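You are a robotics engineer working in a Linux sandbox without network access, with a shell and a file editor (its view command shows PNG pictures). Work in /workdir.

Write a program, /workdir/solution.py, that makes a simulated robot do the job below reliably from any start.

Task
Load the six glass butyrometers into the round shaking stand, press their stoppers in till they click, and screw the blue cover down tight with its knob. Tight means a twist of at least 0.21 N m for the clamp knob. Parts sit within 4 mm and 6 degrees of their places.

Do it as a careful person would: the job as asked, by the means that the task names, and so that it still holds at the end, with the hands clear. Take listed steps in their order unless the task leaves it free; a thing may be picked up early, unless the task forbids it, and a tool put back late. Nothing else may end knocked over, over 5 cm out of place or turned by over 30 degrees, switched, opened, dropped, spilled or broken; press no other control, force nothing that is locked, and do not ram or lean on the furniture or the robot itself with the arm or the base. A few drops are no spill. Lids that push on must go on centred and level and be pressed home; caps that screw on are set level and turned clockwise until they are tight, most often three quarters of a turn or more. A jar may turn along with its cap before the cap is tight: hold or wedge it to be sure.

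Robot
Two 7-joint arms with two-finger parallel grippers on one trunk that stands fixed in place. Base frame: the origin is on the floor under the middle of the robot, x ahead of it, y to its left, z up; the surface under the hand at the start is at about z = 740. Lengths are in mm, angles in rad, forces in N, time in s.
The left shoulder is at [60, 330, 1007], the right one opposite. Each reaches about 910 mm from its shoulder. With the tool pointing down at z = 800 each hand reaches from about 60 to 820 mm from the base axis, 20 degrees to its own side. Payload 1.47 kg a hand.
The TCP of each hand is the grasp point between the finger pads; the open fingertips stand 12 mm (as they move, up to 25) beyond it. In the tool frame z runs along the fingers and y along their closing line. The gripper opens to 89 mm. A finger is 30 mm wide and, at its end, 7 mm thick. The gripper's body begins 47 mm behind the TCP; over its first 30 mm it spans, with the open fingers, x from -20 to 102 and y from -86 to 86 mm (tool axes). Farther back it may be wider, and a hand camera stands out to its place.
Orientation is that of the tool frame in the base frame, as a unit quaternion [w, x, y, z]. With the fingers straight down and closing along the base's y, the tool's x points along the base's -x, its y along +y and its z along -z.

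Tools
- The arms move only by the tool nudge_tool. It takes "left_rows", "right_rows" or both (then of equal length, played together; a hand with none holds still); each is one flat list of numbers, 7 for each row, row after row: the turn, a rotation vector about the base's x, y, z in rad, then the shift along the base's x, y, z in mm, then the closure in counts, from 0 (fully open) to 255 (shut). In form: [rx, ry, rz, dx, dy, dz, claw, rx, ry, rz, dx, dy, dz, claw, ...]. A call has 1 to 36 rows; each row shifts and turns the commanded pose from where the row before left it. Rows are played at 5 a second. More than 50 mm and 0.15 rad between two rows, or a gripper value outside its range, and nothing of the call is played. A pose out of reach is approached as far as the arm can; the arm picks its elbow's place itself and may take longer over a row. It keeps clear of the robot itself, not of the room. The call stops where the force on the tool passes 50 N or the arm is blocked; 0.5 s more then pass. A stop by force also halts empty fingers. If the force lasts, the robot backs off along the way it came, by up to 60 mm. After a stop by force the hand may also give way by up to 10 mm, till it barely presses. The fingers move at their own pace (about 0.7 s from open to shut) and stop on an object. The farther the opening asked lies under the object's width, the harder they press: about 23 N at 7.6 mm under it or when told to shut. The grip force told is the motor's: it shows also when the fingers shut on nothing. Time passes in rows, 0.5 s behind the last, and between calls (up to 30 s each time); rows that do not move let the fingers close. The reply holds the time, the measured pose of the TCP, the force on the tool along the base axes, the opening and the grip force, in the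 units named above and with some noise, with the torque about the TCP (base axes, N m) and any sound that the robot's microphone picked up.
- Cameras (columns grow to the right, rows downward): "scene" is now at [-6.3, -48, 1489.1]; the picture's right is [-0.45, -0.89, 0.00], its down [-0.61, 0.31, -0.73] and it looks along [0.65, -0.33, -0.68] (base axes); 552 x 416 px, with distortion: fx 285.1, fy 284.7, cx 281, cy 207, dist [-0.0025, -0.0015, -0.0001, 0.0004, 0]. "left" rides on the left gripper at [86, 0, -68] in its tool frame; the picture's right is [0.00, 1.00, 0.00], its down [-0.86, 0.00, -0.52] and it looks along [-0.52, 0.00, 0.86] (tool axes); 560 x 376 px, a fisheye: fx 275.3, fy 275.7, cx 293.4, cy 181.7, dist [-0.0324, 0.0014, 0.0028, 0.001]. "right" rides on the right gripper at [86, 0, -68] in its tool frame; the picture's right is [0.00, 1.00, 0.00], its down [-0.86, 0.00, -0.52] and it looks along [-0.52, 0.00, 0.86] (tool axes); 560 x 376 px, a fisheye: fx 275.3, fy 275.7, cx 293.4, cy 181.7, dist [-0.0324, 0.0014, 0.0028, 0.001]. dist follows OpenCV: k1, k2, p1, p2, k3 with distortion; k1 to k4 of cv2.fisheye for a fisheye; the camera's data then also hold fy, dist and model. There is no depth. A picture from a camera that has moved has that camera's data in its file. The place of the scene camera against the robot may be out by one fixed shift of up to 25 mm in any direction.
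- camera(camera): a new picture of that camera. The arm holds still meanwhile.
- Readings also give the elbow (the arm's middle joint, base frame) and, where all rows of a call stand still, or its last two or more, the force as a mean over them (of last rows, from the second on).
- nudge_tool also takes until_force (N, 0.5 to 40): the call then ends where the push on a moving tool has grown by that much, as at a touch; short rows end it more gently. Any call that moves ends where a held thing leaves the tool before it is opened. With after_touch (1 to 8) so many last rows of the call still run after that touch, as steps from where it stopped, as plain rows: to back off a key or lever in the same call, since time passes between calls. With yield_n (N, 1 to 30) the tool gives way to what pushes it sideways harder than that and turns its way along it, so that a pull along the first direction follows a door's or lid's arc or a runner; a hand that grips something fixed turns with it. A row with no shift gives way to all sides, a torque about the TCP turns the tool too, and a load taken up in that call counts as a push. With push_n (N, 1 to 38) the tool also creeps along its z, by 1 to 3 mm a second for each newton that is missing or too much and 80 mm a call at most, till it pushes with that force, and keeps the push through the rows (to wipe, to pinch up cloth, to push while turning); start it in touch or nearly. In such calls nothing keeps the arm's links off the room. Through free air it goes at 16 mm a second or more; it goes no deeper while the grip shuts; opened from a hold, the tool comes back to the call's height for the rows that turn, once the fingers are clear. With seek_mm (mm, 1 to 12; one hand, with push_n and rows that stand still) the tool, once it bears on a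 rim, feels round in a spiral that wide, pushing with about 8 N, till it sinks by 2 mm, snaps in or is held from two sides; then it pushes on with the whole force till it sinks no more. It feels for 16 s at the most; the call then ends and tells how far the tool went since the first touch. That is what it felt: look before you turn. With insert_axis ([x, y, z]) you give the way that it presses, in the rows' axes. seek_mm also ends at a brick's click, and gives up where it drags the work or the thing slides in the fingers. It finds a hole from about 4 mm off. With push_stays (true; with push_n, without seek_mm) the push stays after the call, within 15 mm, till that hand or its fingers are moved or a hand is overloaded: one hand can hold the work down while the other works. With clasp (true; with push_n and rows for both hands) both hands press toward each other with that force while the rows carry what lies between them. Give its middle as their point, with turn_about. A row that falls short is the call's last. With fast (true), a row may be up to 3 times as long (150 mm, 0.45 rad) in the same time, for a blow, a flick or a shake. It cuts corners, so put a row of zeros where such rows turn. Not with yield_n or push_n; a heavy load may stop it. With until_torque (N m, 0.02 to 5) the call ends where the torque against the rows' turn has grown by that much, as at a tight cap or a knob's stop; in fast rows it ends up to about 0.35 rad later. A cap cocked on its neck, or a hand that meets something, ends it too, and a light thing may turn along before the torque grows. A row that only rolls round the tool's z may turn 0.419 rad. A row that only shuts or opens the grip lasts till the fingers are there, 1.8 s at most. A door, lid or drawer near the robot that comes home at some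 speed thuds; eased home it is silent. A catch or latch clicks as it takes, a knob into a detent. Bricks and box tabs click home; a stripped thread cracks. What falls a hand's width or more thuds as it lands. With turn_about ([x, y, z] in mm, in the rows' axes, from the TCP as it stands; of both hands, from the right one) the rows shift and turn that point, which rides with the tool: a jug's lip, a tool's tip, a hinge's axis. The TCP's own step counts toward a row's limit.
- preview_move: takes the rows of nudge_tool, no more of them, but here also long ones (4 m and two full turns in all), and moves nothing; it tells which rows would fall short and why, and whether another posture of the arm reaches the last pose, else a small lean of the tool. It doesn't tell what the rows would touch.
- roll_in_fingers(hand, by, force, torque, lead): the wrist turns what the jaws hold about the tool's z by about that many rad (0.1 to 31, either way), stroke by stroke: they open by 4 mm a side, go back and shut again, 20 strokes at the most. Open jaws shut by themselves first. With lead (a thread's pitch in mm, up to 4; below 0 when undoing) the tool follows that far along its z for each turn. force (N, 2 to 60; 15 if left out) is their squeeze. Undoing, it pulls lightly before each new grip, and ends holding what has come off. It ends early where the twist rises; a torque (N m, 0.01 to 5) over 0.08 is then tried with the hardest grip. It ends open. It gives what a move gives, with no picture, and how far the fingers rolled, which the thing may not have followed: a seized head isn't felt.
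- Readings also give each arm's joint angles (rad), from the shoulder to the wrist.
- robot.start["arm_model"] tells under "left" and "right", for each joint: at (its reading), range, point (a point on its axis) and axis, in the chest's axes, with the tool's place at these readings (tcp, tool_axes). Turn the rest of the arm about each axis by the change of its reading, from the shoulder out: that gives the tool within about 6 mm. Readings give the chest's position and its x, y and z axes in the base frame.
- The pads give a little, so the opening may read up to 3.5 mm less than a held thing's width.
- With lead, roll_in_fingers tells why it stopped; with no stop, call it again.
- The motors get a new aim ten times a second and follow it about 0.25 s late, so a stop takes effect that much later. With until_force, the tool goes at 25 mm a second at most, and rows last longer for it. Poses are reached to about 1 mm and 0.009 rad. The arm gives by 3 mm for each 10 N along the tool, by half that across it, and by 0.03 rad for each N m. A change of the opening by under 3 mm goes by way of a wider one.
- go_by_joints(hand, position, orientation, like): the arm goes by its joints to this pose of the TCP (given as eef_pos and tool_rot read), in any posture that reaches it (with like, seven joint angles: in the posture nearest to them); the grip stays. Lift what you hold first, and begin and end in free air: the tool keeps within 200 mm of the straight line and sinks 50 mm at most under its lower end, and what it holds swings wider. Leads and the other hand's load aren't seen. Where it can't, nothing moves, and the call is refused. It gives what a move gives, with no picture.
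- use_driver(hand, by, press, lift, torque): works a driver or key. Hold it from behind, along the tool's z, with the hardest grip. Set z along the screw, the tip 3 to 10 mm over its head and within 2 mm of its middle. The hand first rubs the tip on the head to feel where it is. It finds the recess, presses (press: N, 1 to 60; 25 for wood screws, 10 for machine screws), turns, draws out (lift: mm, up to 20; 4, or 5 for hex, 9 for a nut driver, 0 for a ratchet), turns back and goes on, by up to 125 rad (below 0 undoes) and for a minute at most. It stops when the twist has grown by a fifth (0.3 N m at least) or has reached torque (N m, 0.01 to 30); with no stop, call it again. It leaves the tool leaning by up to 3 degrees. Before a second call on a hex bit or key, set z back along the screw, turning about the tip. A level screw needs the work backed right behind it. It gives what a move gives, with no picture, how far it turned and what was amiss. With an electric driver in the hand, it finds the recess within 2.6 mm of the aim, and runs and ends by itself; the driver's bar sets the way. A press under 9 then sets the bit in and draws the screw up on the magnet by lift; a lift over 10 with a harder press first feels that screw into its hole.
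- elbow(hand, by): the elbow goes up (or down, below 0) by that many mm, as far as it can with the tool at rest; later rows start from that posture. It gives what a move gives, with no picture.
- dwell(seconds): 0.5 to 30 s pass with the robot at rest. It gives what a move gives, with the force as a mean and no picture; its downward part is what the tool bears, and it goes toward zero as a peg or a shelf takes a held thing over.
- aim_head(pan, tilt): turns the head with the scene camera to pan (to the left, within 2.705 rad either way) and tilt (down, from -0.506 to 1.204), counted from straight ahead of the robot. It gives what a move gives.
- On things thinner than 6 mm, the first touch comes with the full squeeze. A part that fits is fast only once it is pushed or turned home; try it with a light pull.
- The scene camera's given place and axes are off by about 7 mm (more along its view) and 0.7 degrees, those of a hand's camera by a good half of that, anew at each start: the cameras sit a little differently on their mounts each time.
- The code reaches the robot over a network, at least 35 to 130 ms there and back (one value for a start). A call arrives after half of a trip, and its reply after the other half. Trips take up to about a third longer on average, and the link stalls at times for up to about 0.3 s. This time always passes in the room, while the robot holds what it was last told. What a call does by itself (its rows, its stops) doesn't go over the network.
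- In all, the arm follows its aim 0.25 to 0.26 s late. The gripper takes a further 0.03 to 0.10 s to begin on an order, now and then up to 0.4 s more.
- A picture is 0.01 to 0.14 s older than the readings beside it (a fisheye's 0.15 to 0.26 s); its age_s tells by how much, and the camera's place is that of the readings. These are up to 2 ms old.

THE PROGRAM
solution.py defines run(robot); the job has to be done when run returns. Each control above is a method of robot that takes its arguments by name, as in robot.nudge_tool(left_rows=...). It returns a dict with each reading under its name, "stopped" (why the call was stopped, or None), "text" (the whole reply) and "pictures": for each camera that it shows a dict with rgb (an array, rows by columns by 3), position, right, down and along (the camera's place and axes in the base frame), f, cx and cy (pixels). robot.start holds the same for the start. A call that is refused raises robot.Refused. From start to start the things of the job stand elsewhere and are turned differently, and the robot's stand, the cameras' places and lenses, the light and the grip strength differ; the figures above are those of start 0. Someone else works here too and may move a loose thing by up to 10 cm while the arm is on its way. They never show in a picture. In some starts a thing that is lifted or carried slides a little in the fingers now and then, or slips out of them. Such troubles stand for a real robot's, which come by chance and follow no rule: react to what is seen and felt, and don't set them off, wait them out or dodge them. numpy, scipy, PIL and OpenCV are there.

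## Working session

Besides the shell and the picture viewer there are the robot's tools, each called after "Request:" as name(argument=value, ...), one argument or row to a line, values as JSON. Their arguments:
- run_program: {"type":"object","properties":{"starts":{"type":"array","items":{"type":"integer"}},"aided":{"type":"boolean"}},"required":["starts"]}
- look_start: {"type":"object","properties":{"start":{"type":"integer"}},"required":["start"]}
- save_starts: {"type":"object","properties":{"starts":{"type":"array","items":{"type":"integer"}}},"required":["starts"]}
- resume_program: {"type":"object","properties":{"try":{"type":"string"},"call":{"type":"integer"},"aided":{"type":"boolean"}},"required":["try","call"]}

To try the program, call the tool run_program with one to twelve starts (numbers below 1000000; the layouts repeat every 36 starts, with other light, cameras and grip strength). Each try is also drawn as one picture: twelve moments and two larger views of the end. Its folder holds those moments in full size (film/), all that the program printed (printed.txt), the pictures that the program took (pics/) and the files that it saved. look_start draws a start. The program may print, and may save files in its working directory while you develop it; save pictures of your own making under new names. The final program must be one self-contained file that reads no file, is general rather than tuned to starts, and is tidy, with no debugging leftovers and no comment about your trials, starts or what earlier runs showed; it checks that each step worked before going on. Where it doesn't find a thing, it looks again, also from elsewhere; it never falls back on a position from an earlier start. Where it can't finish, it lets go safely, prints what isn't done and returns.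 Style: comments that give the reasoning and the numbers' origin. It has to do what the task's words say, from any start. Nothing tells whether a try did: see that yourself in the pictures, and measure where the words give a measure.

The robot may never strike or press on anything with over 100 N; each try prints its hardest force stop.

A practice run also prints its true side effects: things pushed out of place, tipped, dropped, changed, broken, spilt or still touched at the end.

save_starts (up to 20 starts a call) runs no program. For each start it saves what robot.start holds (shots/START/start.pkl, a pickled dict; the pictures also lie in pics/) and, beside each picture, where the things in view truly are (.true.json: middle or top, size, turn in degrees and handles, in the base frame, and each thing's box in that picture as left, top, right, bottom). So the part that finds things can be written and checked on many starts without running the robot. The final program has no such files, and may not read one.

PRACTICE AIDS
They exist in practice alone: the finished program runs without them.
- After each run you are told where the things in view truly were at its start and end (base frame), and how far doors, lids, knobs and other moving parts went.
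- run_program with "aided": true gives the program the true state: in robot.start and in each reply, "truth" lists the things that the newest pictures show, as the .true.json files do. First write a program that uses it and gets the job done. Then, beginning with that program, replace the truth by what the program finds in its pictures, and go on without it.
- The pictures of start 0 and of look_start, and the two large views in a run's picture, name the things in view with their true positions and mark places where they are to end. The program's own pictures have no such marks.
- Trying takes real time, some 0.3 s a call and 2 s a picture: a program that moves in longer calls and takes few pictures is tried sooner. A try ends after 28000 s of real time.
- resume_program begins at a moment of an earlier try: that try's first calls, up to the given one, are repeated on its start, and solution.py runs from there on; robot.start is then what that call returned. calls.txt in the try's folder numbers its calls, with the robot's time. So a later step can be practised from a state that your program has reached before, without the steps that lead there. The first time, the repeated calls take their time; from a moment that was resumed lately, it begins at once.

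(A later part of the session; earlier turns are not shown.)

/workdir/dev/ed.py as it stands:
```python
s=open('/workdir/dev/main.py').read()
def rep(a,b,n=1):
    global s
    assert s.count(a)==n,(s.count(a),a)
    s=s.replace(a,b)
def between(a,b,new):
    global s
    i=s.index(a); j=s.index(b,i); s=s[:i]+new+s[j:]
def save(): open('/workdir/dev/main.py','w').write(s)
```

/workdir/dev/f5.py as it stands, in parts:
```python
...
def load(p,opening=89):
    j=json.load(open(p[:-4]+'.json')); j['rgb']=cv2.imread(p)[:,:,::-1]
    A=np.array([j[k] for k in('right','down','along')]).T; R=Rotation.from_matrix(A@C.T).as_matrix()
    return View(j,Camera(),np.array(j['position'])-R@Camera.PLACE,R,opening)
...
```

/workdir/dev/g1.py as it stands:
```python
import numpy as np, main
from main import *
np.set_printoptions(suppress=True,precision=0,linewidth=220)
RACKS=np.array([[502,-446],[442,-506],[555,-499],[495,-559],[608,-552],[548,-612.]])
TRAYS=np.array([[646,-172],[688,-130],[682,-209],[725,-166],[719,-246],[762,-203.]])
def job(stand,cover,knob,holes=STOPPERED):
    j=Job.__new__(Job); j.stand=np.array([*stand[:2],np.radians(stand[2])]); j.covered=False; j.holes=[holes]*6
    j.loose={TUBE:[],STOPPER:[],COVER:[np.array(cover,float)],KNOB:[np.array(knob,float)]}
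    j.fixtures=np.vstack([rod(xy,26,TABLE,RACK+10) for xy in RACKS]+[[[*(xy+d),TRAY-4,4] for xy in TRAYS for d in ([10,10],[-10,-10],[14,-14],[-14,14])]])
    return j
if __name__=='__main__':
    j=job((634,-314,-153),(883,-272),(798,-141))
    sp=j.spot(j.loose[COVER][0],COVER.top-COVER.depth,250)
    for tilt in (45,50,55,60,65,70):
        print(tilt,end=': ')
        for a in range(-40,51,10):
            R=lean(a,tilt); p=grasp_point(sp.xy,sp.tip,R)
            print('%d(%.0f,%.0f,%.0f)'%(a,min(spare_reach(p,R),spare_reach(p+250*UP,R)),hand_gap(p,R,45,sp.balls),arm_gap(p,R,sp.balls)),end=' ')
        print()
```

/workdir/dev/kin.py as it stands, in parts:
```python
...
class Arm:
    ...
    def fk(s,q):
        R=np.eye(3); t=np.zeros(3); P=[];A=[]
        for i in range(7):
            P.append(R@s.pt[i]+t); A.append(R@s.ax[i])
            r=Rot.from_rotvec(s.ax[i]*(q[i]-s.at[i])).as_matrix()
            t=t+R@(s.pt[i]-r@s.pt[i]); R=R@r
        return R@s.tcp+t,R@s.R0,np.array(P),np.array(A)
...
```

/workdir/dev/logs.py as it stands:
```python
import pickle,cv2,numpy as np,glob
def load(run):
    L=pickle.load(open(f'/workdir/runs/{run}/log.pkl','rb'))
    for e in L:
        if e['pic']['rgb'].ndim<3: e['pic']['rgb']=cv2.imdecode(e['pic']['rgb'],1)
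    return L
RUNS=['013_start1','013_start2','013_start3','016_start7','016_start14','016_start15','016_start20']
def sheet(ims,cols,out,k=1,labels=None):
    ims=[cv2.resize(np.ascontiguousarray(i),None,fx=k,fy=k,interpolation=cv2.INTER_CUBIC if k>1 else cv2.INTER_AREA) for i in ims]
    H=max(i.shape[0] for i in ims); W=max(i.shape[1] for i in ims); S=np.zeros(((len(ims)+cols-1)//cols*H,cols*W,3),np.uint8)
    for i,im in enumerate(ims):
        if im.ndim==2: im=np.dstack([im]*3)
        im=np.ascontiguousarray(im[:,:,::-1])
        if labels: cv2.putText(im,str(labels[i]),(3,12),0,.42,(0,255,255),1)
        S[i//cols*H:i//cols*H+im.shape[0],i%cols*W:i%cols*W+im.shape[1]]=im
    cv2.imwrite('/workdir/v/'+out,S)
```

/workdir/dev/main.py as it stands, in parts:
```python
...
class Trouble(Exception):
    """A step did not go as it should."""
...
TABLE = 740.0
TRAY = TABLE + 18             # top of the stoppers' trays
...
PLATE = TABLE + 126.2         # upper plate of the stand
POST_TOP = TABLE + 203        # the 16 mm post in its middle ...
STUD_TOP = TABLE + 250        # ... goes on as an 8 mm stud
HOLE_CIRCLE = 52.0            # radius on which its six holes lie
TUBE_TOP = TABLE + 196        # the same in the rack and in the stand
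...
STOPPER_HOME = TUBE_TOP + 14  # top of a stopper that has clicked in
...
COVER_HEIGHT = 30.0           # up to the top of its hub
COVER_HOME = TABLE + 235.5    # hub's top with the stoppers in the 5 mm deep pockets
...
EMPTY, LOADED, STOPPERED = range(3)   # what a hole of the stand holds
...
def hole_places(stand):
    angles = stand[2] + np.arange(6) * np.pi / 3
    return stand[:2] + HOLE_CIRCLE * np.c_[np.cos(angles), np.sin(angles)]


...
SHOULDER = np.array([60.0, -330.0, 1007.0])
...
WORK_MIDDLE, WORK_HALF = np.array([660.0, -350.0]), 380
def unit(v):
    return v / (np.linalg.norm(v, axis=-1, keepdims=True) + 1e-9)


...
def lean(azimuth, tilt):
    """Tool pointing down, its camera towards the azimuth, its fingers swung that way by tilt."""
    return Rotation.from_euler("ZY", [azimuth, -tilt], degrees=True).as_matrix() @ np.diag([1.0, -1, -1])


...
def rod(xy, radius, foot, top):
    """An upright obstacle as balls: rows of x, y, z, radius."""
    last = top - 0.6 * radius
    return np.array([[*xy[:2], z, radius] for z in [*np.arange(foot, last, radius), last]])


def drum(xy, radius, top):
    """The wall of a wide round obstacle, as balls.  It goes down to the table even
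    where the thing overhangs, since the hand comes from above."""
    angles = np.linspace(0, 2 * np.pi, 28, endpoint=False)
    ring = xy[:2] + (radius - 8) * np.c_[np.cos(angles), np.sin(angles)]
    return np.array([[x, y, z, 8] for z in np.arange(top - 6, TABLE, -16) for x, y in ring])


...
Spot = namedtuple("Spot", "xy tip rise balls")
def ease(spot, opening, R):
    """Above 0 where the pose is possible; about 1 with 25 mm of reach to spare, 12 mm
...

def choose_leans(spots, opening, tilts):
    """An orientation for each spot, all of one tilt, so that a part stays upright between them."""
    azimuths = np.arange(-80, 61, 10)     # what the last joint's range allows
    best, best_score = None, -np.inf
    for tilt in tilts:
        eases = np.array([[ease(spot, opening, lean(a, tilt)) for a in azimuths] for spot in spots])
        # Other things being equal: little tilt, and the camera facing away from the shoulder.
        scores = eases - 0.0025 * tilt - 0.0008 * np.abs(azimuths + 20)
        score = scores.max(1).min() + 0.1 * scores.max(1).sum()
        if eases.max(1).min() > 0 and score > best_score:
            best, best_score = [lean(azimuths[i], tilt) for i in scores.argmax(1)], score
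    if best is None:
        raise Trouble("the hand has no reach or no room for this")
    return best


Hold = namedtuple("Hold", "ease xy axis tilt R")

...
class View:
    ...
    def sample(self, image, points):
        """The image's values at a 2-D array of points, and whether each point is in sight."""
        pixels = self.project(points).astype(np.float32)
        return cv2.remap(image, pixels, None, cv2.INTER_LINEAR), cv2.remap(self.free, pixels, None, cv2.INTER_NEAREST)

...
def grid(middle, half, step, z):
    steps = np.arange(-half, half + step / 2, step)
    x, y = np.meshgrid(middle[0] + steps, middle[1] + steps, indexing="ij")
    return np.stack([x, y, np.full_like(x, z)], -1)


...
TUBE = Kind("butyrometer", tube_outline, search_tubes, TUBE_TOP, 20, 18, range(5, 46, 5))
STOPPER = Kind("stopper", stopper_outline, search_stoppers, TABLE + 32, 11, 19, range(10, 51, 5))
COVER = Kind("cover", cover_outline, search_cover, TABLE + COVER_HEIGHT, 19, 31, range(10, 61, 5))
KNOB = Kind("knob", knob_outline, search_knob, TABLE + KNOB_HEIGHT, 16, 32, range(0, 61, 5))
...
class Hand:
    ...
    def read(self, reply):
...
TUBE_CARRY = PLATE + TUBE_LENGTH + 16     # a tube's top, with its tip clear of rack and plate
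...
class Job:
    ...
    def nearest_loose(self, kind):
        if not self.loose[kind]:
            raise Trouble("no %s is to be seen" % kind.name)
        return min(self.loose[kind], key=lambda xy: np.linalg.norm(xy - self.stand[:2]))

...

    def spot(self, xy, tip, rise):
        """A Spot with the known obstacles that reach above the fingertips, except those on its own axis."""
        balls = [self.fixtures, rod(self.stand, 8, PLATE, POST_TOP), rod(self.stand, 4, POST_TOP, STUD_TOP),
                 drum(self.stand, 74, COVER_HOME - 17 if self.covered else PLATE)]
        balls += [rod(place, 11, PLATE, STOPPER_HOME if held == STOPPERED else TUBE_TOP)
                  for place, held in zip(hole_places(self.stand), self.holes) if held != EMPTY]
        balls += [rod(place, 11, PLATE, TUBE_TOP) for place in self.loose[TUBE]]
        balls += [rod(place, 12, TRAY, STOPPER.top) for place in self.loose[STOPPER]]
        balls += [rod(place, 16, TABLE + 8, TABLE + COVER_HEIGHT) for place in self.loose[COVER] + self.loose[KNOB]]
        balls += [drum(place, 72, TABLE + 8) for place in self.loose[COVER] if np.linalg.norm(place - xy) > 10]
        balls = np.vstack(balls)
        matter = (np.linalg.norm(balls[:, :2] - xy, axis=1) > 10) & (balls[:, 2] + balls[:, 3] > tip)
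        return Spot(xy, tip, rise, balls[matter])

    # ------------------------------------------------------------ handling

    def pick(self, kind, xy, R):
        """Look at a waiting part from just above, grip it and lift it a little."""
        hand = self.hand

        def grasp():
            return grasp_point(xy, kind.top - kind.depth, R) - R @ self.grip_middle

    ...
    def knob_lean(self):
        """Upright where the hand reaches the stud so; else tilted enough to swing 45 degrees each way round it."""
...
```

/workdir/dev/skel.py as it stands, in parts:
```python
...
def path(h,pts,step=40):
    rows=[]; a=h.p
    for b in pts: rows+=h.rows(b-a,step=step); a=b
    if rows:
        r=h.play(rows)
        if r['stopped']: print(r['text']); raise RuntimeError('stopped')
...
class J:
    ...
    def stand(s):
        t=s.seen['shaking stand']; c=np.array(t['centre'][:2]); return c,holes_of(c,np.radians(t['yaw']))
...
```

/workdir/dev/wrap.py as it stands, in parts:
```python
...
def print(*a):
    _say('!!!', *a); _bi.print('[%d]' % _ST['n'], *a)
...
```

```bash
cd /workdir/dev; cat > g2.py <<'E'
import json, numpy as np, glob
def layout(s):
    out={}
    for f in glob.glob('/workdir/shots/%d/pics/*.true.json'%s):
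        d=json.load(open(f)); d=d if isinstance(d,list) else d['things']
        for t in d: out.setdefault(t['name'],{})[tuple(t['centre'][:2])]=t['yaw']
    return out
if __name__=='__main__':
    for s in range(36):
        L=layout(s)
        print(s,[ (k[:7],list(v.items())) for k,v in L.items() if len(v)==1], len(L.get('butyrometer',[])), len(L.get('rubber stopper',[])), min(L['butyrometer']), min(L['rubber stopper']))
E
python g2.py; python - <<'E'
import json
d=json.load(open('/workdir/shots/0/pics/000_scene.true.json'))
print({k:(v if k!='things' else len(v)) for k,v in d.items()})
E
```

```text
0 [('shaking', [((655.0, -402.0), -162.0)]), ('stand c', [((850.0, -271.0), -125.0)]), ('clamp k', [((778.0, -122.0), -125.0)])] 6 6 (442.0, -506.0) (646.0, -172.0)
1 [('shaking', [((664.0, -402.0), -121.0)]), ('stand c', [((838.0, -294.0), -146.0)]), ('clamp k', [((818.0, -116.0), -129.0)])] 6 6 (442.0, -506.0) (646.0, -172.0)
2 [('shaking', [((662.0, -412.0), -162.0)]), ('stand c', [((891.0, -294.0), -132.0)]), ('clamp k', [((772.0, -104.0), -114.0)])] 6 6 (442.0, -506.0) (646.0, -172.0)
3 [('shaking', [((675.0, -410.0), -128.0)]), ('stand c', [((856.0, -282.0), -158.0)]), ('clamp k', [((820.0, -113.0), -148.0)])] 6 6 (442.0, -506.0) (646.0, -172.0)
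4 [('shaking', [((663.0, -368.0), -120.0)]), ('stand c', [((883.0, -273.0), -129.0)]), ('clamp k', [((758.0, -71.0), -165.0)])] 6 6 (442.0, -506.0) (646.0, -172.0)
5 [('shaking', [((682.0, -418.0), -157.0)]), ('stand c', [((823.0, -291.0), -138.0)]), ('clamp k', [((903.0, -175.0), -163.0)])] 6 6 (442.0, -506.0) (646.0, -172.0)
6 [('shaking', [((670.0, -383.0), -142.0)]), ('stand c', [((846.0, -298.0), -128.0)]), ('clamp k', [((770.0, -98.0), -139.0)])] 6 6 (442.0, -506.0) (646.0, -172.0)
7 [('shaking', [((661.0, -418.0), -109.0)]), ('stand c', [((900.0, -317.0), -133.0)]), ('clamp k', [((756.0, -100.0), -169.0)])] 6 6 (442.0, -506.0) (646.0, -172.0)
8 [('shaking', [((681.0, -445.0), -133.0)]), ('stand c', [((866.0, -253.0), -138.0)]), ('clamp k', [((731.0, -71.0), -139.0)])] 6 6 (442.0, -506.0) (646.0, -172.0)
9 [('shaking', [((691.0, -426.0), -147.0)]), ('stand c', [((867.0, -249.0), -138.0)]), ('clamp k', [((720.0, -91.0), -136.0)])] 6 6 (442.0, -506.0) (646.0, -172.0)
10 [('shaking', [((650.0, -379.0), -145.0)]), ('stand c', [((861.0, -286.0), -135.0)]), ('clamp k', [((798.0, -83.0), -106.0)])] 6 6 (442.0, -506.0) (646.0, -172.0)
11 [('shaking', [((635.0, -390.0), -124.0)]), ('stand c', [((803.0, -306.0), -134.0)]), ('clamp k', [((813.0, -143.0), -130.0)])] 6 6 (442.0, -506.0) (646.0, -172.0)
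12 [('shaking', [((697.0, -411.0), -150.0)]), ('stand c', [((849.0, -273.0), -133.0)]), ('clamp k', [((713.0, -85.0), -139.0)])] 6 6 (442.0, -506.0) (646.0, -172.0)
13 [('shaking', [((695.0, -421.0), -150.0)]), ('stand c', [((857.0, -255.0), -135.0)]), ('clamp k', [((739.0, -82.0), -115.0)])] 6 6 (442.0, -506.0) (646.0, -172.0)
14 [('shaking', [((711.0, -432.0), -143.0)]), ('stand c', [((861.0, -284.0), -149.0)]), ('clamp k', [((801.0, -99.0), -136.0)])] 6 6 (442.0, -506.0) (646.0, -172.0)
15 [('shaking', [((655.0, -370.0), -121.0)]), ('stand c', [((862.0, -269.0), -144.0)]), ('clamp k', [((911.0, -149.0), -157.0)])] 6 6 (442.0, -506.0) (646.0, -172.0)
16 [('shaking', [((637.0, -399.0), -125.0)]), ('stand c', [((883.0, -298.0), -152.0)]), ('clamp k', [((832.0, -103.0), -151.0)])] 6 6 (442.0, -506.0) (646.0, -172.0)
17 [('shaking', [((654.0, -396.0), -139.0)]), ('stand c', [((810.0, -302.0), -139.0)]), ('clamp k', [((757.0, -79.0), -144.0)])] 6 6 (442.0, -506.0) (646.0, -172.0)
18 [('shaking', [((651.0, -391.0), -140.0)]), ('stand c', [((852.0, -309.0), -161.0)]), ('clamp k', [((755.0, -118.0), -147.0)])] 6 6 (442.0, -506.0) (646.0, -172.0)
19 [('shaking', [((679.0, -397.0), -152.0)]), ('stand c', [((884.0, -269.0), -132.0)]), ('clamp k', [((766.0, -106.0), -161.0)])] 6 6 (442.0, -506.0) (646.0, -172.0)
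20 [('shaking', [((718.0, -400.0), -136.0)]), ('stand c', [((864.0, -245.0), -135.0)]), ('clamp k', [((780.0, -102.0), -112.0)])] 6 6 (442.0, -506.0) (646.0, -172.0)
21 [('shaking', [((654.0, -389.0), -138.0)]), ('stand c', [((856.0, -289.0), -128.0)]), ('clamp k', [((808.0, -158.0), -169.0)])] 6 6 (442.0, -506.0) (646.0, -172.0)
22 [('shaking', [((707.0, -418.0), -130.0)]), ('stand c', [((828.0, -280.0), -133.0)]), ('clamp k', [((855.0, -124.0), -103.0)])] 6 6 (442.0, -506.0) (646.0, -172.0)
23 [('shaking', [((659.0, -373.0), -141.0)]), ('stand c', [((854.0, -281.0), -116.0)]), ('clamp k', [((784.0, -115.0), -123.0)])] 6 6 (442.0, -506.0) (646.0, -172.0)
24 [('shaking', [((664.0, -378.0), -135.0)]), ('stand c', [((870.0, -259.0), -136.0)]), ('clamp k', [((861.0, -110.0), -146.0)])] 6 6 (442.0, -506.0) (646.0, -172.0)
25 [('shaking', [((713.0, -417.0), -127.0)]), ('stand c', [((842.0, -275.0), -135.0)]), ('clamp k', [((849.0, -100.0), -162.0)])] 6 5 (442.0, -506.0) (646.0, -172.0)
26 [('shaking', [((655.0, -426.0), -139.0)]), ('stand c', [((829.0, -336.0), -135.0)]), ('clamp k', [((857.0, -210.0), -125.0)])] 6 6 (442.0, -506.0) (646.0, -172.0)
27 [('shaking', [((675.0, -413.0), -161.0)]), ('stand c', [((847.0, -293.0), -122.0)]), ('clamp k', [((769.0, -74.0), -123.0)])] 6 6 (442.0, -506.0) (646.0, -172.0)
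28 [('shaking', [((643.0, -385.0), -101.0)]), ('stand c', [((856.0, -273.0), -124.0)]), ('clamp k', [((819.0, -98.0), -150.0)])] 6 6 (442.0, -506.0) (646.0, -172.0)
29 [('shaking', [((650.0, -370.0), -149.0)]), ('stand c', [((848.0, -290.0), -125.0)]), ('clamp k', [((813.0, -148.0), -142.0)])] 6 6 (442.0, -506.0) (646.0, -172.0)
30 [('shaking', [((660.0, -394.0), -153.0)]), ('stand c', [((883.0, -273.0), -129.0)]), ('clamp k', [((798.0, -141.0), -132.0)])] 6 6 (442.0, -506.0) (646.0, -172.0)
31 [('shaking', [((652.0, -401.0), -157.0)]), ('stand c', [((816.0, -295.0), -136.0)]), ('clamp k', [((734.0, -73.0), -148.0)])] 6 6 (442.0, -506.0) (646.0, -172.0)
32 [('shaking', [((673.0, -396.0), -160.0)]), ('stand c', [((859.0, -284.0), -131.0)]), ('clamp k', [((777.0, -136.0), -141.0)])] 6 6 (442.0, -506.0) (646.0, -172.0)
33 [('shaking', [((649.0, -385.0), -103.0)]), ('stand c', [((850.0, -308.0), -134.0)]), ('clamp k', [((818.0, -110.0), -127.0)])] 6 6 (442.0, -506.0) (646.0, -172.0)
34 [('shaking', [((671.0, -410.0), -125.0)]), ('stand c', [((844.0, -296.0), -127.0)]), ('clamp k', [((819.0, -115.0), -130.0)])] 6 6 (442.0, -506.0) (646.0, -172.0)
35 [('shaking', [((660.0, -414.0), -151.0)]), ('stand c', [((871.0, -259.0), -137.0)]), ('clamp k', [((764.0, -74.0), -113.0)])] 6 6 (442.0, -506.0) (646.0, -172.0)
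{'time_s': 0.0, 'things': 15}
```

```bash
cd /workdir; cat dev/f5.py; ls runs/047_start138/pics | head -20; ls runs/047_start138/pics | wc -l; cat dev/rp.py
```

```text
import json,cv2,glob,os,sys,numpy as np,main
from main import *
np.set_printoptions(suppress=True,precision=2)
C=np.array([[0,1,0],[-.855,0,-.518],[-.518,0,.855]]).T
def load(p,opening=89):
    j=json.load(open(p[:-4]+'.json')); j['rgb']=cv2.imread(p)[:,:,::-1]
    A=np.array([j[k] for k in('right','down','along')]).T; R=Rotation.from_matrix(A@C.T).as_matrix()
    return View(j,Camera(),np.array(j['position'])-R@Camera.PLACE,R,opening)
az=lambda v:np.degrees(np.arctan2(v.R[1,0],v.R[0,0]))
def pockets(view,near):
    for xy in search_discs([view], near, 130, blue, near[2], 66, 80)[:1]:
        found = fit([view], lambda v: underside_outline(*v), [*xy, near[2]], (6, 4, 2.5, 1.5))
        x, y, z = found.values
        radius, angle = np.meshgrid(HOLE_CIRCLE + np.arange(-9, 10), np.radians(np.arange(360)), indexing="ij")
        points = np.stack([x + radius * np.cos(angle), y + radius * np.sin(angle), np.full_like(angle, z)], -1)
        shade = -view.sample(view.log[..., 2], points)[0].mean(0)
        s=(shade * np.exp(6j * angle[0])).mean()
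        return found.values,round(found.support,2),round(np.degrees(np.angle(s)/6),1),round(abs(s)/shade.std(),2)
if __name__=='__main__':
  for run in sys.argv[1:]:
    P=[p for p in sorted(glob.glob(f'/workdir/runs/{run}/pics/*.png')) if '/000_' not in p]
    for k in [i for i,p in enumerate(P) if 'left' in p]:
        print(run,os.path.basename(P[k]),'pick az %.1f show az %.1f'%(az(load(P[k-2])),az(load(P[k-1]))),pockets(load(P[k]),SHOW_PLACE-30*UP))
        for p in P[k+1:k+9]:
            v=load(p,31); f=fit([v],lambda t:cover_outline(*t),v.p+v.R@[0,0,12],(12,6,3,1.5))
            if f.support>0.6 and np.linalg.norm(f.values-v.p)<25: print('   ',os.path.basename(p),'tcp',v.p.round(1),'az %.1f'%az(v),'cover',f.values.round(1),'%.2f'%f.support)
000_left.json
000_left.png
000_right.json
000_right.png
000_scene.json
000_scene.png
019_right.json
019_right.png
023_right.json
023_right.png
028_right.json
028_right.png
033_right.json
033_right.png
039_right.json
039_right.png
044_right.json
044_right.png
051_right.json
051_right.png
146
# helpers to read the wrapper's logs
import pickle,cv2,numpy as np,sys,glob
sys.path.insert(0,'/workdir/dev')
from logs import sheet
from scipy.spatial.transform import Rotation
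np.set_printoptions(suppress=True,linewidth=220,precision=2)
def rawlog(run):
    L=pickle.load(open(f'/workdir/runs/{run}/log.pkl','rb'))
    for n,kw,r,tag in L:
        for p in r['pictures'].values(): p['rgb']=cv2.imdecode(p['rgb'],1)
    return L
def shots(run):
    L=rawlog(run); out=[]; last=None
    for i,(n,kw,r,tag) in enumerate(L):
        if n=='camera':
            s=kw['camera']; w,x,y,z=last[s+'_tool_rot']; w2,x2,y2,z2=last['right_tool_rot']
            out.append(dict(i=i,tag=tag,side=s,pic=r['pictures'][s],p=np.array(last[s+'_eef_pos']),R=Rotation.from_quat([x,y,z,w]).as_matrix(),w=last[s+'_grip_width'],truth=r.get('truth'),rp=np.array(last['right_eef_pos']),rR=Rotation.from_quat([x2,y2,z2,w2]).as_matrix()))
        else: last=r
    return out
class Replay:
    class Refused(Exception): pass
    def __init__(s,L): s.L=L; s.i=0; s.start=L[0][2]
    def __getattr__(s,n):
        def call(**kw):
            s.i+=1
            assert s.L[s.i][0]==n,(s.i,n,s.L[s.i][0]); return s.L[s.i][2]
        return call
def calibrated(run):
    import main,re
    t=[l for l in open(f'/workdir/runs/{run}/out.txt') if '= calibrate' in l][-1]
    v=[np.array(x.split(),float) for x in re.findall(r'\[([-\d\. e]+)\]',t)[-3:]]
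    cam=main.Camera(); cam.mount=np.r_[v[0],v[1]/1000]; S=shots(run)
    for s in S: s['cam']=cam if s['side']=='right' else main.Camera()
    cam.cast=main.colour_cast([mk(s) for s in S[:3]]); return S
def mk(s):
    import main
    return main.View(s['pic'],s['cam'],s['p'],s['R'],s['w'])
```

```bash
cd /workdir/dev; cat > g3.py <<'E'
from f5 import *
def top(run,idx,z=TABLE):
    P=[p for p in sorted(glob.glob(f'/workdir/runs/{run}/pics/*right.png')) if '/000_' not in p]
    ims=[]
    for i in idx:
        v=load(P[i]); pts=grid(WORK_MIDDLE+[40,50],420,1.5,z)[::-1,::-1]
        im,seen=v.sample((v.tone**2),pts); im=(im*seen[...,None]).astype(np.uint8)[...,::-1].copy()
        for x in range(300,1101,100):
            r=int((pts[0,0,0]-x)/1.5); cv2.line(im,(0,r),(12,r),(0,255,255)); cv2.putText(im,str(x),(14,r+4),0,0.4,(0,255,255))
        for y in range(-700,101,100):
            c=int((pts[0,0,1]-y)/1.5); cv2.line(im,(c,0),(c,12),(0,255,255)); cv2.putText(im,str(y),(c-14,24),0,0.4,(0,255,255))
        ims.append(im)
    cv2.imwrite('/workdir/v/g3.png',np.hstack(ims))
top(sys.argv[1],[int(a) for a in sys.argv[2:]])
E
python g3.py 047_start138 2 11
```

```text
(no output)
```

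View /workdir/v/g3.png

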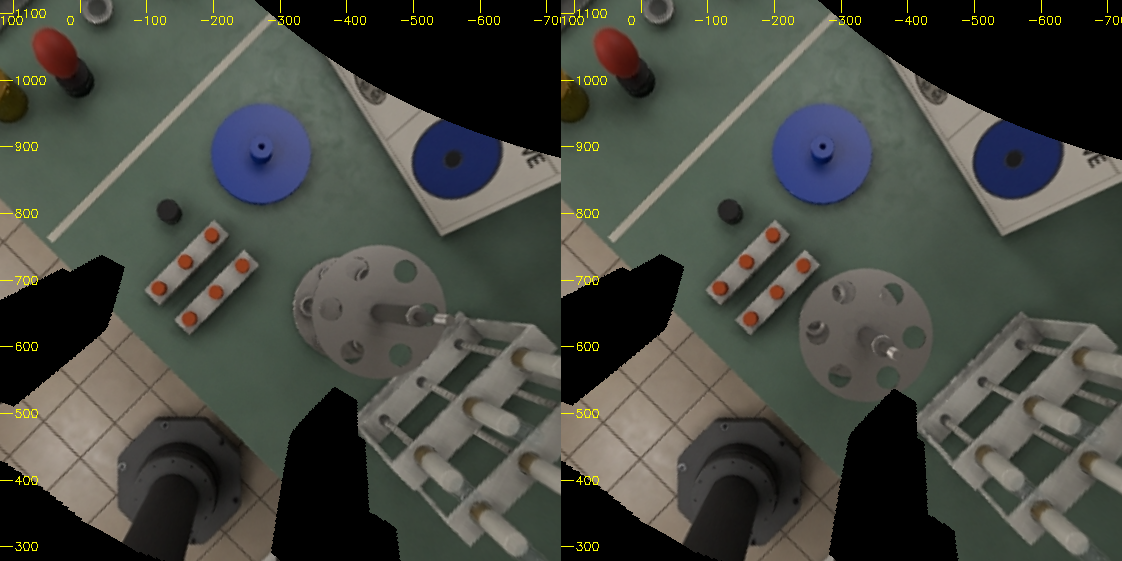

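```bash
cd /workdir/dev; cat > g4.py <<'E'
import sys, numpy as np, main, pickle
from main import *
from g1 import job, RACKS, TRAYS
from g2 import layout
np.set_printoptions(suppress=True,precision=0,linewidth=220)
def base(s):
    L=layout(s); (st,yaw),=L['shaking stand'].items()
    return np.array([*st,yaw]),np.array(list(L['stand cover'])[0]),np.array(list(L['clamp knob'])[0])
def segd(p,a,b):
    t=np.clip((p-a)@(b-a)/((b-a)@(b-a)),0,1); return np.linalg.norm(a+t*(b-a)-p)
def free(p,r,others):
    if (p[0]-p[1]-700)/2**.5<r: return False
    if segd(p,np.array([765,-540.]),np.array([1030,-370.]))<r+5: return False
    for a,b in ((0,4),(1,5)):
        u=unit(RACKS[b]-RACKS[a])
        if segd(p,RACKS[a]-15*u,RACKS[b]+15*u)<r+25: return False
        u=unit(TRAYS[b]-TRAYS[a])
        if segd(p,TRAYS[a]-5*u,TRAYS[b]+5*u)<r+18: return False
    return all(np.linalg.norm(p-q)>r+rq+3 for q,rq in others)
def best(spots,opening,tilts):
    az=np.arange(-80,61,10)
    return max(min(max(ease(sp,opening,lean(a,t)) for a in az) for sp in spots) for t in tilts)
def check(st,cv,kn,full=True):
    j=job(st,cv,kn,EMPTY); j.loose[TUBE]=list(RACKS); j.loose[STOPPER]=list(TRAYS); places=hole_places(j.stand); out={}
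    if full:
      for n in range(6):
        tube=j.nearest_loose(TUBE); racks=np.mean(j.loose[TUBE],0)
        hole=max((i for i in range(6) if j.holes[i]==EMPTY),key=lambda i:np.linalg.norm(places[i]-racks))
        e=best([j.spot(xy,TUBE_TOP-TUBE.depth,TUBE_CARRY-TUBE_TOP) for xy in (tube,places[hole])],TUBE.width+14,TUBE.tilts[::2])
        out['tube']=min(out.get('tube',9),e)
        j.loose[TUBE]=[p for p in j.loose[TUBE] if p is not tube]; j.holes[hole]=LOADED
      for n in range(6):
        s=j.nearest_loose(STOPPER); hole=max([i for i in range(6) if j.holes[i]==LOADED],key=lambda i:np.linalg.norm(places[i]-SHOULDER[:2]))
        e=best([j.spot(s,STOPPER.top-STOPPER.depth,45),j.spot(places[hole],STOPPER_HOME-STOPPER.depth,75)],STOPPER.width+14,STOPPER.tilts)
        out['stopper']=min(out.get('stopper',9),e)
        j.loose[STOPPER]=[p for p in j.loose[STOPPER] if p is not s]; j.holes[hole]=STOPPERED
    j.loose[TUBE]=[]; j.loose[STOPPER]=[]; j.holes=[STOPPERED]*6
    out['cover']=best([j.spot(cv,COVER.top-COVER.depth,250),j.spot(j.stand[:2],COVER_HOME,60)],COVER.width+14,COVER.tilts)
    j.loose[COVER]=[]; j.covered=True
    out['knob']=best([j.spot(kn,KNOB.top-KNOB.depth,50)],KNOB.width+16,KNOB.tilts)
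    try: out['lean']=j.knob_lean()[1]
    except Trouble: out['lean']=-1
    return out
def moved(rng,s,what):
    st,cv,kn=base(s)
    while 1:
        a=rng.uniform(0,2*np.pi); d=rng.uniform(50,100)*np.array([np.cos(a),np.sin(a)])
        if what=='stand' and free(st[:2]+d,75,[(cv,72),(kn,16)]): return st+[*d,0],cv,kn
        if what=='cover' and free(cv+d,72,[(st[:2],75),(kn,16)]): return st,cv+d,kn
        if what=='knob' and free(kn+d,16,[(st[:2],75),(cv,72)]): return st,cv,kn+d
if __name__=='__main__':
    what=sys.argv[1]; rng=np.random.default_rng(1); res=[]
    for rep in range(int(sys.argv[2])):
      for s in range(36):
        a=base(s) if what=='none' else moved(rng,s,what); o=check(*a,full=what=='stand'); res.append((s,a,o))
        if min(o.values())<0 or min(v for k,v in o.items() if k!='lean')<0.4: print(s,*a,{k:round(float(v),2) for k,v in o.items()},flush=True)
    pickle.dump(res,open(f'/tmp/g4_{what}.pkl','wb'))
    print(what,len(res),{k:sum(o[k]<0 for _,_,o in res) for k in res[0][2]})
E
export OMP_NUM_THREADS=1 OPENBLAS_NUM_THREADS=1; (timeout 560 python g4.py stand 2 > /tmp/stand.txt &) ; python g4.py none 1; timeout 250 python g4.py cover 2; timeout 250 python g4.py knob 2; cat /tmp/stand.txt
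```

```text
none 36 {'cover': np.int64(0), 'knob': np.int64(0), 'lean': 0}
6 [ 670. -383. -142.] [ 930. -319.] [770. -98.] {'cover': -1.58, 'knob': 1.48, 'lean': 0.0}
10 [ 650. -379. -145.] [ 935. -267.] [798. -83.] {'cover': -1.37, 'knob': 1.48, 'lean': 0.0}
15 [ 655. -370. -121.] [ 919. -342.] [ 911. -149.] {'cover': -1.7, 'knob': 0.83, 'lean': 0.0}
30 [ 660. -394. -153.] [ 938. -333.] [ 798. -141.] {'cover': -1.63, 'knob': 1.48, 'lean': 0.0}
33 [ 649. -385. -103.] [ 912. -310.] [ 818. -110.] {'cover': 0.23, 'knob': 1.48, 'lean': 0.0}
3 [ 675. -410. -128.] [ 943. -298.] [ 820. -113.] {'cover': -1.23, 'knob': 1.48, 'lean': 0.0}
4 [ 663. -368. -120.] [ 905. -358.] [758. -71.] {'cover': -1.4, 'knob': 1.48, 'lean': 0.0}
15 [ 655. -370. -121.] [ 927. -262.] [ 911. -149.] {'cover': -1.11, 'knob': 0.83, 'lean': 0.0}
16 [ 637. -399. -125.] [ 946. -298.] [ 832. -103.] {'cover': -1.62, 'knob': 1.48, 'lean': 0.0}
18 [ 651. -391. -140.] [ 923. -297.] [ 755. -118.] {'cover': 0.25, 'knob': 1.48, 'lean': 0.0}
23 [ 659. -373. -141.] [ 941. -236.] [ 784. -115.] {'cover': -1.3, 'knob': 1.48, 'lean': 0.0}
24 [ 664. -378. -135.] [ 928. -246.] [ 861. -110.] {'cover': 0.31, 'knob': 1.48, 'lean': 0.0}
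28 [ 643. -385. -101.] [ 942. -299.] [819. -98.] {'cover': -1.47, 'knob': 1.48, 'lean': 0.0}
29 [ 650. -370. -149.] [ 804. -371.] [ 813. -148.] {'cover': -1.45, 'knob': 1.48, 'lean': 0.0}
30 [ 660. -394. -153.] [ 930. -292.] [ 798. -141.] {'cover': -1.05, 'knob': 1.48, 'lean': 0.0}
cover 72 {'cover': np.int64(12), 'knob': np.int64(0), 'lean': 0}
15 [ 655. -370. -121.] [ 862. -269.] [ 951. -213.] {'cover': 1.39, 'knob': -1.58, 'lean': 0.0}
24 [ 664. -378. -135.] [ 870. -259.] [ 935. -102.] {'cover': 1.41, 'knob': -1.72, 'lean': 0.0}
knob 72 {'cover': np.int64(0), 'knob': np.int64(2), 'lean': 0}
2 [ 619. -334. -162.] [ 891. -294.] [ 772. -104.] {'tube': 1.43, 'stopper': 1.46, 'cover': -1.38, 'knob': 1.48, 'lean': 0.0}
5 [ 766. -439. -157.] [ 823. -291.] [ 903. -175.] {'tube': -1.04, 'stopper': 1.24, 'cover': 1.48, 'knob': 1.31, 'lean': 20.0}
10 [ 669. -329. -145.] [ 861. -286.] [798. -83.] {'tube': 1.26, 'stopper': -1.33, 'cover': 0.69, 'knob': 1.48, 'lean': 0.0}
21 [ 648. -318. -138.] [ 856. -289.] [ 808. -158.] {'tube': 1.35, 'stopper': -1.05, 'cover': 0.55, 'knob': 1.41, 'lean': 0.0}
29 [ 636. -306. -149.] [ 848. -290.] [ 813. -148.] {'tube': 1.42, 'stopper': -1.07, 'cover': -1.02, 'knob': 1.48, 'lean': 0.0}
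30 [ 630. -321. -153.] [ 883. -273.] [ 798. -141.] {'tube': 1.43, 'stopper': 1.42, 'cover': -1.27, 'knob': 1.48, 'lean': 0.0}
32 [ 648. -311. -160.] [ 859. -284.] [ 777. -136.] {'tube': 1.4, 'stopper': -1.51, 'cover': 0.45, 'knob': 1.46, 'lean': 0.0}
34 [ 739. -425. -125.] [ 844. -296.] [ 819. -115.] {'tube': -1.07, 'stopper': 1.45, 'cover': 1.48, 'knob': 1.48, 'lean': 20.0}
0 [ 682. -338. -162.] [ 850. -271.] [ 778. -122.] {'tube': 1.26, 'stopper': -1.06, 'cover': 1.01, 'knob': 1.48, 'lean': 0.0}
2 [ 585. -353. -162.] [ 891. -294.] [ 772. -104.] {'tube': 1.43, 'stopper': 1.46, 'cover': -1.04, 'knob': 1.48, 'lean': 0.0}
8 [ 744. -445. -133.] [ 866. -253.] [731. -71.] {'tube': -1.09, 'stopper': 1.42, 'cover': 1.48, 'knob': 1.48, 'lean': 20.0}
```

```bash
cd /workdir/dev; cat /tmp/stand.txt | tail -8; cat > e50.py <<'E'
exec(open('ed.py').read())
between('def choose_leans(', 'Hold = namedtuple', '''def best_leans(spots, opening, tilts):
    """An orientation for each spot, all of one tilt so that a part stays upright between them,
    and the ease of the hardest."""
    azimuths = np.arange(-80, 61, 10)     # what the last joint's range allows
    options = []
    for tilt in tilts:
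        eases = np.array([[ease(spot, opening, lean(a, tilt)) for a in azimuths] for spot in spots])
        # Other things being equal: little tilt, and the camera facing away from the shoulder.
        scores = eases - 0.0025 * tilt - 0.0008 * np.abs(azimuths + 20)
        hardest, score = eases.max(1).min(), scores.max(1).min() + 0.1 * scores.max(1).sum()
        options.append(((hardest > 0, score), [lean(azimuths[i], tilt) for i in scores.argmax(1)], hardest))
    return max(options, key=lambda option: option[0])[1:]


def choose_leans(spots, opening, tilts):
    leans, hardest = best_leans(spots, opening, tilts)
    if hardest <= 0:
        raise Trouble("the hand has no reach or no room for this")
    return leans


''')
between('    def spot(self, xy, tip, rise):', '    # ------------------------------------------------------------ handling', '''    def around_stand(self):
        """The racks, the trays and the parts that wait, as balls."""
        balls = [rod(place, 11, PLATE, TUBE_TOP) for place in self.loose[TUBE]]
        balls += [rod(place, 12, TRAY, STOPPER.top) for place in self.loose[STOPPER]]
        balls += [rod(place, 16, TABLE + 8, TABLE + COVER_HEIGHT) for place in self.loose[COVER] + self.loose[KNOB]]
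        return np.vstack([self.fixtures, *balls])

    def spot(self, xy, tip, rise, stand=None):
        """A Spot with the known obstacles that reach above the fingertips, except those on its own axis.

        The stand is taken to be where it is, unless another pose is given for it.
        """
        stand = self.stand if stand is None else stand
        balls = [self.around_stand(), rod(stand, 8, PLATE, POST_TOP), rod(stand, 4, POST_TOP, STUD_TOP),
                 drum(stand, STAND_RADIUS, COVER_HOME - 17 if self.covered else PLATE)]
        balls += [rod(place, 11, PLATE, STOPPER_HOME if held == STOPPERED else TUBE_TOP)
                  for place, held in zip(hole_places(stand), self.holes) if held != EMPTY]
        balls += [drum(place, 72, TABLE + 8) for place in self.loose[COVER] if np.linalg.norm(place - xy) > 10]
        balls = np.vstack(balls)
        matter = (np.linalg.norm(balls[:, :2] - xy, axis=1) > 10) & (balls[:, 2] + balls[:, 3] > tip)
        return Spot(xy, tip, rise, balls[matter])

''')
rep('''HOLE_CIRCLE = 52.0 ''','''STAND_RADIUS = 74.0
HOLE_CIRCLE = 52.0 ''')
save()
E
python e50.py; cat > g5.py <<'E'
import pickle,sys
from g4 import *
def clear(st,cv,kn):
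    j=job(st,cv,kn); b=np.vstack([j.around_stand(),drum(cv,72,TABLE+8)])
    return (np.linalg.norm(b[:,:2]-st[:2],axis=1)-b[:,3]).min()-74
for what in sys.argv[1:]:
  for s,(st,cv,kn),o in pickle.load(open(f'/tmp/g4_{what}.pkl','rb')):
    bad=[k for k,v in o.items() if v<0]
    if bad!=['cover']: continue
    R=[]
    for d in grid((0,0),45,15,0).reshape(-1,3):
        if np.linalg.norm(d)<=45.1 and clear(st+d,cv,kn)>min(18,clear(st,cv,kn)): R.append((round(check(st+d,cv,kn,False)['cover'],2),*d[:2]))
    print(s,st,cv,'%.0f'%np.linalg.norm(cv-SHOULDER[:2]),'clear %.0f'%clear(st,cv,kn),len(R),np.array(max(R))*[100,1,1],flush=True)
E
export OMP_NUM_THREADS=1 OPENBLAS_NUM_THREADS=1; ls /tmp/g4*; time python g5.py cover stand
```

```text
8 [ 744. -445. -133.] [ 866. -253.] [731. -71.] {'tube': -1.09, 'stopper': 1.42, 'cover': 1.48, 'knob': 1.48, 'lean': 20.0}
13 [ 753. -408. -150.] [ 857. -255.] [739. -82.] {'tube': 0.39, 'stopper': 1.41, 'cover': 1.48, 'knob': 1.48, 'lean': 20.0}
16 [ 664. -327. -125.] [ 883. -298.] [ 832. -103.] {'tube': 1.26, 'stopper': -1.19, 'cover': -1.03, 'knob': 1.48, 'lean': 0.0}
18 [ 701. -345. -140.] [ 852. -309.] [ 755. -118.] {'tube': 1.17, 'stopper': 0.43, 'cover': -1.14, 'knob': 1.48, 'lean': 0.0}
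27 [ 748. -449. -161.] [ 847. -293.] [769. -74.] {'tube': 0.39, 'stopper': 1.39, 'cover': 1.48, 'knob': 1.48, 'lean': 20.0}
33 [ 702. -362. -103.] [ 850. -308.] [ 818. -110.] {'tube': 1.17, 'stopper': 1.37, 'cover': -1.05, 'knob': 1.48, 'lean': 0.0}
34 [ 658. -334. -125.] [ 844. -296.] [ 819. -115.] {'tube': 1.26, 'stopper': 0.39, 'cover': 0.94, 'knob': 1.48, 'lean': 0.0}
stand 72 {'tube': np.int64(3), 'stopper': np.int64(6), 'cover': np.int64(7), 'knob': np.int64(0), 'lean': 0}
/tmp/g4_cover.pkl
/tmp/g4_knob.pkl
/tmp/g4_none.pkl
/tmp/g4_stand.pkl
6 [ 670. -383. -142.] [ 930. -319.] 870 clear 55 28 [ 35.   0. -45.]
10 [ 650. -379. -145.] [ 935. -267.] 877 clear 53 28 [ 42.   0. -45.]
15 [ 655. -370. -121.] [ 919. -342.] 859 clear 48 26 [-106.   30.  -30.]
30 [ 660. -394. -153.] [ 938. -333.] 878 clear 48 26 [-115.   30.  -30.]
3 [ 675. -410. -128.] [ 943. -298.] 884 clear 49 25 [-101.  -15.  -30.]
4 [ 663. -368. -120.] [ 905. -358.] 846 clear 43 25 [ 42.   0. -45.]
15 [ 655. -370. -121.] [ 927. -262.] 869 clear 48 26 [ 70.   0. -45.]
16 [ 637. -399. -125.] [ 946. -298.] 887 clear 29 21 [-117.   30.  -30.]
23 [ 659. -373. -141.] [ 941. -236.] 886 clear 49 26 [ 20.   0. -45.]
28 [ 643. -385. -101.] [ 942. -299.] 883 clear 44 24 [-118.   30.  -30.]
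29 [ 650. -370. -149.] [ 804. -371.] 746 clear 8 17 [145. -30. -30.]
30 [ 660. -394. -153.] [ 930. -292.] 871 clear 48 26 [ 69.   0. -45.]
2 [ 619. -334. -162.] [ 891. -294.] 832 clear 41 24 [102.   0. -45.]
30 [ 630. -321. -153.] [ 883. -273.] 825 clear 25 17 [111.   0. -45.]
2 [ 585. -353. -162.] [ 891. -294.] 832 clear 25 18 [103.  30. -30.]
18 [ 701. -345. -140.] [ 852. -309.] 792 clear 9 10 [137.   0. -45.]
33 [ 702. -362. -103.] [ 850. -308.] 790 clear 12 12 [148.   0. -45.]
real	1m1.604s
user	1m1.514s
sys	0m0.060s
```

```bash
cd /workdir; ls runs | grep -E "^0(3[7-9]|4[0-7])" | tr '\n' ' '; ls runs/036_start122/film; python - <<'E'
import pickle,numpy as np
np.set_printoptions(suppress=True,precision=1)
st=pickle.load(open('shots/0/start.pkl','rb'))
import sys; sys.path.insert(0,'dev')
from kin import Arm
a=Arm(st['arm_model']['right']); p,R,P,A=a.fk(np.zeros(7)); print(P); print(A.round(2)); print(p); print(a.rng.round(2))
E
cat dev/wrap.py
```

```text
037_start122 038_start122 039_start122 040_start122 041_start122 042_start122 043_start122 044_start122 045_start122 046_start122 047_start132 047_start133 047_start134 047_start135 047_start136 047_start137 047_start138 047_start139 047_start140 047_start141 047_start142 047_start143 00_0s.png
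01_22s.png
02_56s.png
03_90s.png
04_129s.png
05_163s.png
06_231s.png
07_287s.png
08_401s.png
09_494s.png
10_646s.png
11_694s.png
[[  60.  -330.  1007. ]
 [  60.  -330.  1007. ]
 [  60.  -330.  1300. ]
 [ 112.5 -330.  1300. ]
 [  34.9 -330.  1642.5]
 [  34.9 -330.  1642.5]
 [ -41.1 -330.  1739.5]]
[[ 0.  0.  1.]
 [ 0.  1.  0.]
 [-0.  0.  1.]
 [-0.  1. -0.]
 [-0.  0.  1.]
 [-0.  1. -0.]
 [-0.  0.  1.]]
[ -41.2 -330.  1889.3]
[[-3.   3. ]
 [-2.   2.1]
 [-3.   3. ]
 [-0.1  3.2]
 [-3.   3. ]
 [-1.7  3.1]
 [-3.   3. ]]


# ======== development wrapper (not part of the program) ========
import pickle as _pk, traceback as _tb, builtins as _bi, time as _time
np.set_printoptions(suppress=True, linewidth=200, precision=1)
_OUT = open('out.txt', 'w'); _LOG = []; _ST = dict(n=0, t=0, truth=None, depth=0, tag='')
def _say(*a):
    _bi.print('[%d %.0f]' % (_ST['n'], _ST['t']), ' ' * _ST['depth'], *a, file=_OUT); _OUT.flush()
def print(*a):
    _say('!!!', *a); _bi.print('[%d]' % _ST['n'], *a)
class _Rec:
    def __init__(s, r): s._r = r; s.start = r.start; s.Refused = r.Refused; _LOG.append(('start', {}, s.pack(r.start), ''))
    def pack(s, r):
        r = dict(r); r['pictures'] = {c: {k: (cv2.imencode('.png', v)[1] if k == 'rgb' else v) for k, v in p.items()} for c, p in (r.get('pictures') or {}).items()}
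        return r
    def __getattr__(s, name):
        f = getattr(s._r, name)
        def call(**kw):
            _ST['n'] += 1
            try: r = f(**kw)
            except s.Refused as e: _say('REFUSED', name, str(e)[:200]); raise
            _ST['t'] = r.get('t', _ST['t']) or _ST['t']
            if name == 'camera': _ST['truth'] = r.get('truth')
            _LOG.append((name, kw, s.pack(r), _ST['tag']))
            txt = r['text']; heard = [l for l in txt.split('\n') if 'heard' in l]
            if r.get('stopped') or heard or name == 'roll_in_fingers' or 'seek_mm' in kw:
                _say('   >', name, {k: v for k, v in kw.items() if 'rows' not in k}, '|', (r.get('stopped') or '').split(';')[0].replace('the force on the tool changed by as much as was asked','touch').replace('stopped in ','').replace(' (right hand)',''), '|', heard, 'F', r.get('right_force'), 'z', r.get('right_eef_pos'), [l[:200] for l in txt.split('\n') if not l.startswith(('t:', 'left_', 'right_', 'chest', 'head', 'stopped', 'heard'))] if name == 'roll_in_fingers' or 'seek_mm' in kw else '')
            r = dict(r); r.pop('truth', None)
            return r
        return call
def _fmt(v):
    if isinstance(v, Kind): return v.name
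    if isinstance(v, View): return 'view'
    if isinstance(v, np.ndarray) and v.shape == (3, 3): return 'R(az%.0f,t%.0f)' % (np.degrees(np.arctan2(v[1, 0], v[0, 0])), np.degrees(np.arccos(np.clip(-v[2, 2], -1, 1))))
    if isinstance(v, Fit): return 'Fit(%s %.2f %d)' % (v.values[:3], v.support, v.seen)
    if isinstance(v, Hold): return 'Hold(%.2f %s ax%s %s)' % (v.ease, np.round(v.xy), np.round(v.axis, 2).tolist(), _fmt(v.R))
    if isinstance(v, tuple) and len(v) <= 4: return '(' + ', '.join(_fmt(x) for x in v) + ')'
    if isinstance(v, (list, tuple)): return '[%d]' % len(v)
    if isinstance(v, dict): return str({_fmt(k): np.round(x).tolist() for k, x in v.items()})
    if isinstance(v, (float, np.floating)): return '%.1f' % v
    return str(v)
_NAME = {'butyrometer': 'butyrometer', 'stopper': 'rubber stopper', 'cover': 'stand cover', 'knob': 'clamp knob'}
def _near(name, p):
    T = [t for t in (_ST['truth'] or []) if t['name'] == name]
    return min(T, key=lambda t: np.linalg.norm(np.array(t['centre'])[:len(p)] - p)) if T else None
def _trace(cls, name):
    f = getattr(cls, name)
    def g(self, *a, **k):
        _say(name, *[_fmt(x) for x in a]); _ST['depth'] += 1; old = _ST['tag']; _ST['tag'] = old + '/' + name
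        try: r = f(self, *a, **k)
        finally: _ST['depth'] -= 1; _ST['tag'] = old
        extra = []
        if name in ('pick', 'measure_load', 'lower', 'thread_on', 'align', 'carry', 'carry_tube') and self.load:
            top = self.load_top(); extra = ['top', top, 'w', self.hand.opening]
            if name == 'measure_load':
                t = _near(_NAME[self.load.kind.name], top)
                if t: extra += ['TRUE', t['centre'], t['foot_top_z'], 'tilt', t['tilt'], 'yaw', t['yaw']]
        if name in ('follow_stand', 'calibrate', 'stopper_heights', 'survey'):
            extra = ['stand', self.stand[:2], '%.1f' % np.degrees(self.stand[2])]; t = _near('shaking stand', self.stand[:2])
            if t: extra += ['TRUE', t['centre'][:2], t['yaw']]
        if name == 'calibrate': extra += [self.hand.camera.mount[:3], 1000 * self.hand.camera.mount[3:], self.grip_middle]
        if r is not None or extra: _say(' =', name, _fmt(r), *extra)
        return r
    setattr(cls, name, g)
for _n in ('survey take_posts find_stand calibrate find_parts follow_stand check_stand pick carry carry_tube measure_load lower lower_tube set_down free_hand withdraw '
           'right_tube stand_up plan_turn grip close_views crank_knob roll_knob knob_lean find_strays load_tube fit_stopper press_stopper stopper_heights fit_cover thread_on height_of set_knob tighten_knob screw_down').split():
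    if hasattr(Job, _n): _trace(Job, _n)
for _n in ('change_posture', 'climb', 'unwind'): _trace(Hand, _n)
_fit = fit
def fit(views, *a, **k):
    r = _fit(views, *a, **k)
    if 'survey' not in _ST['tag']: _say('  fit', _fmt(r))
    return r
_ff, _fl = fit_fallen, fit_leaning_tube
def _quiet(f):
    def g(*a):
        old = _ST['tag']; _ST['tag'] += '/survey'
        try: r = f(*a)
        finally: _ST['tag'] = old
        if r is not None:
            name = 'butyrometer' if f is _fl else _NAME[a[1].name]; t = _near(name, r[0] - 10 * r[1])
            _say('  ', f.__name__, r[0], np.round(r[1], 2).tolist(), 'TRUE', t and (t['centre'], t['foot_top_z'], t['tilt']))
        elif 'survey' not in old: _say('  ', f.__name__, None)
        return r
    return g
fit_fallen, fit_leaning_tube = _quiet(_ff), _quiet(_fl)
_pt = pocket_turn
def pocket_turn(*a):
    r = _pt(*a); _say('  pocket', np.degrees(r).round(2)); return r
_run = run
def run(robot):
    try: _run(_Rec(robot))
    except BaseException: _say(_tb.format_exc()); _bi.print(_tb.format_exc()[-600:])
    finally: _pk.dump(_LOG, open('log.pkl', 'wb'))
```

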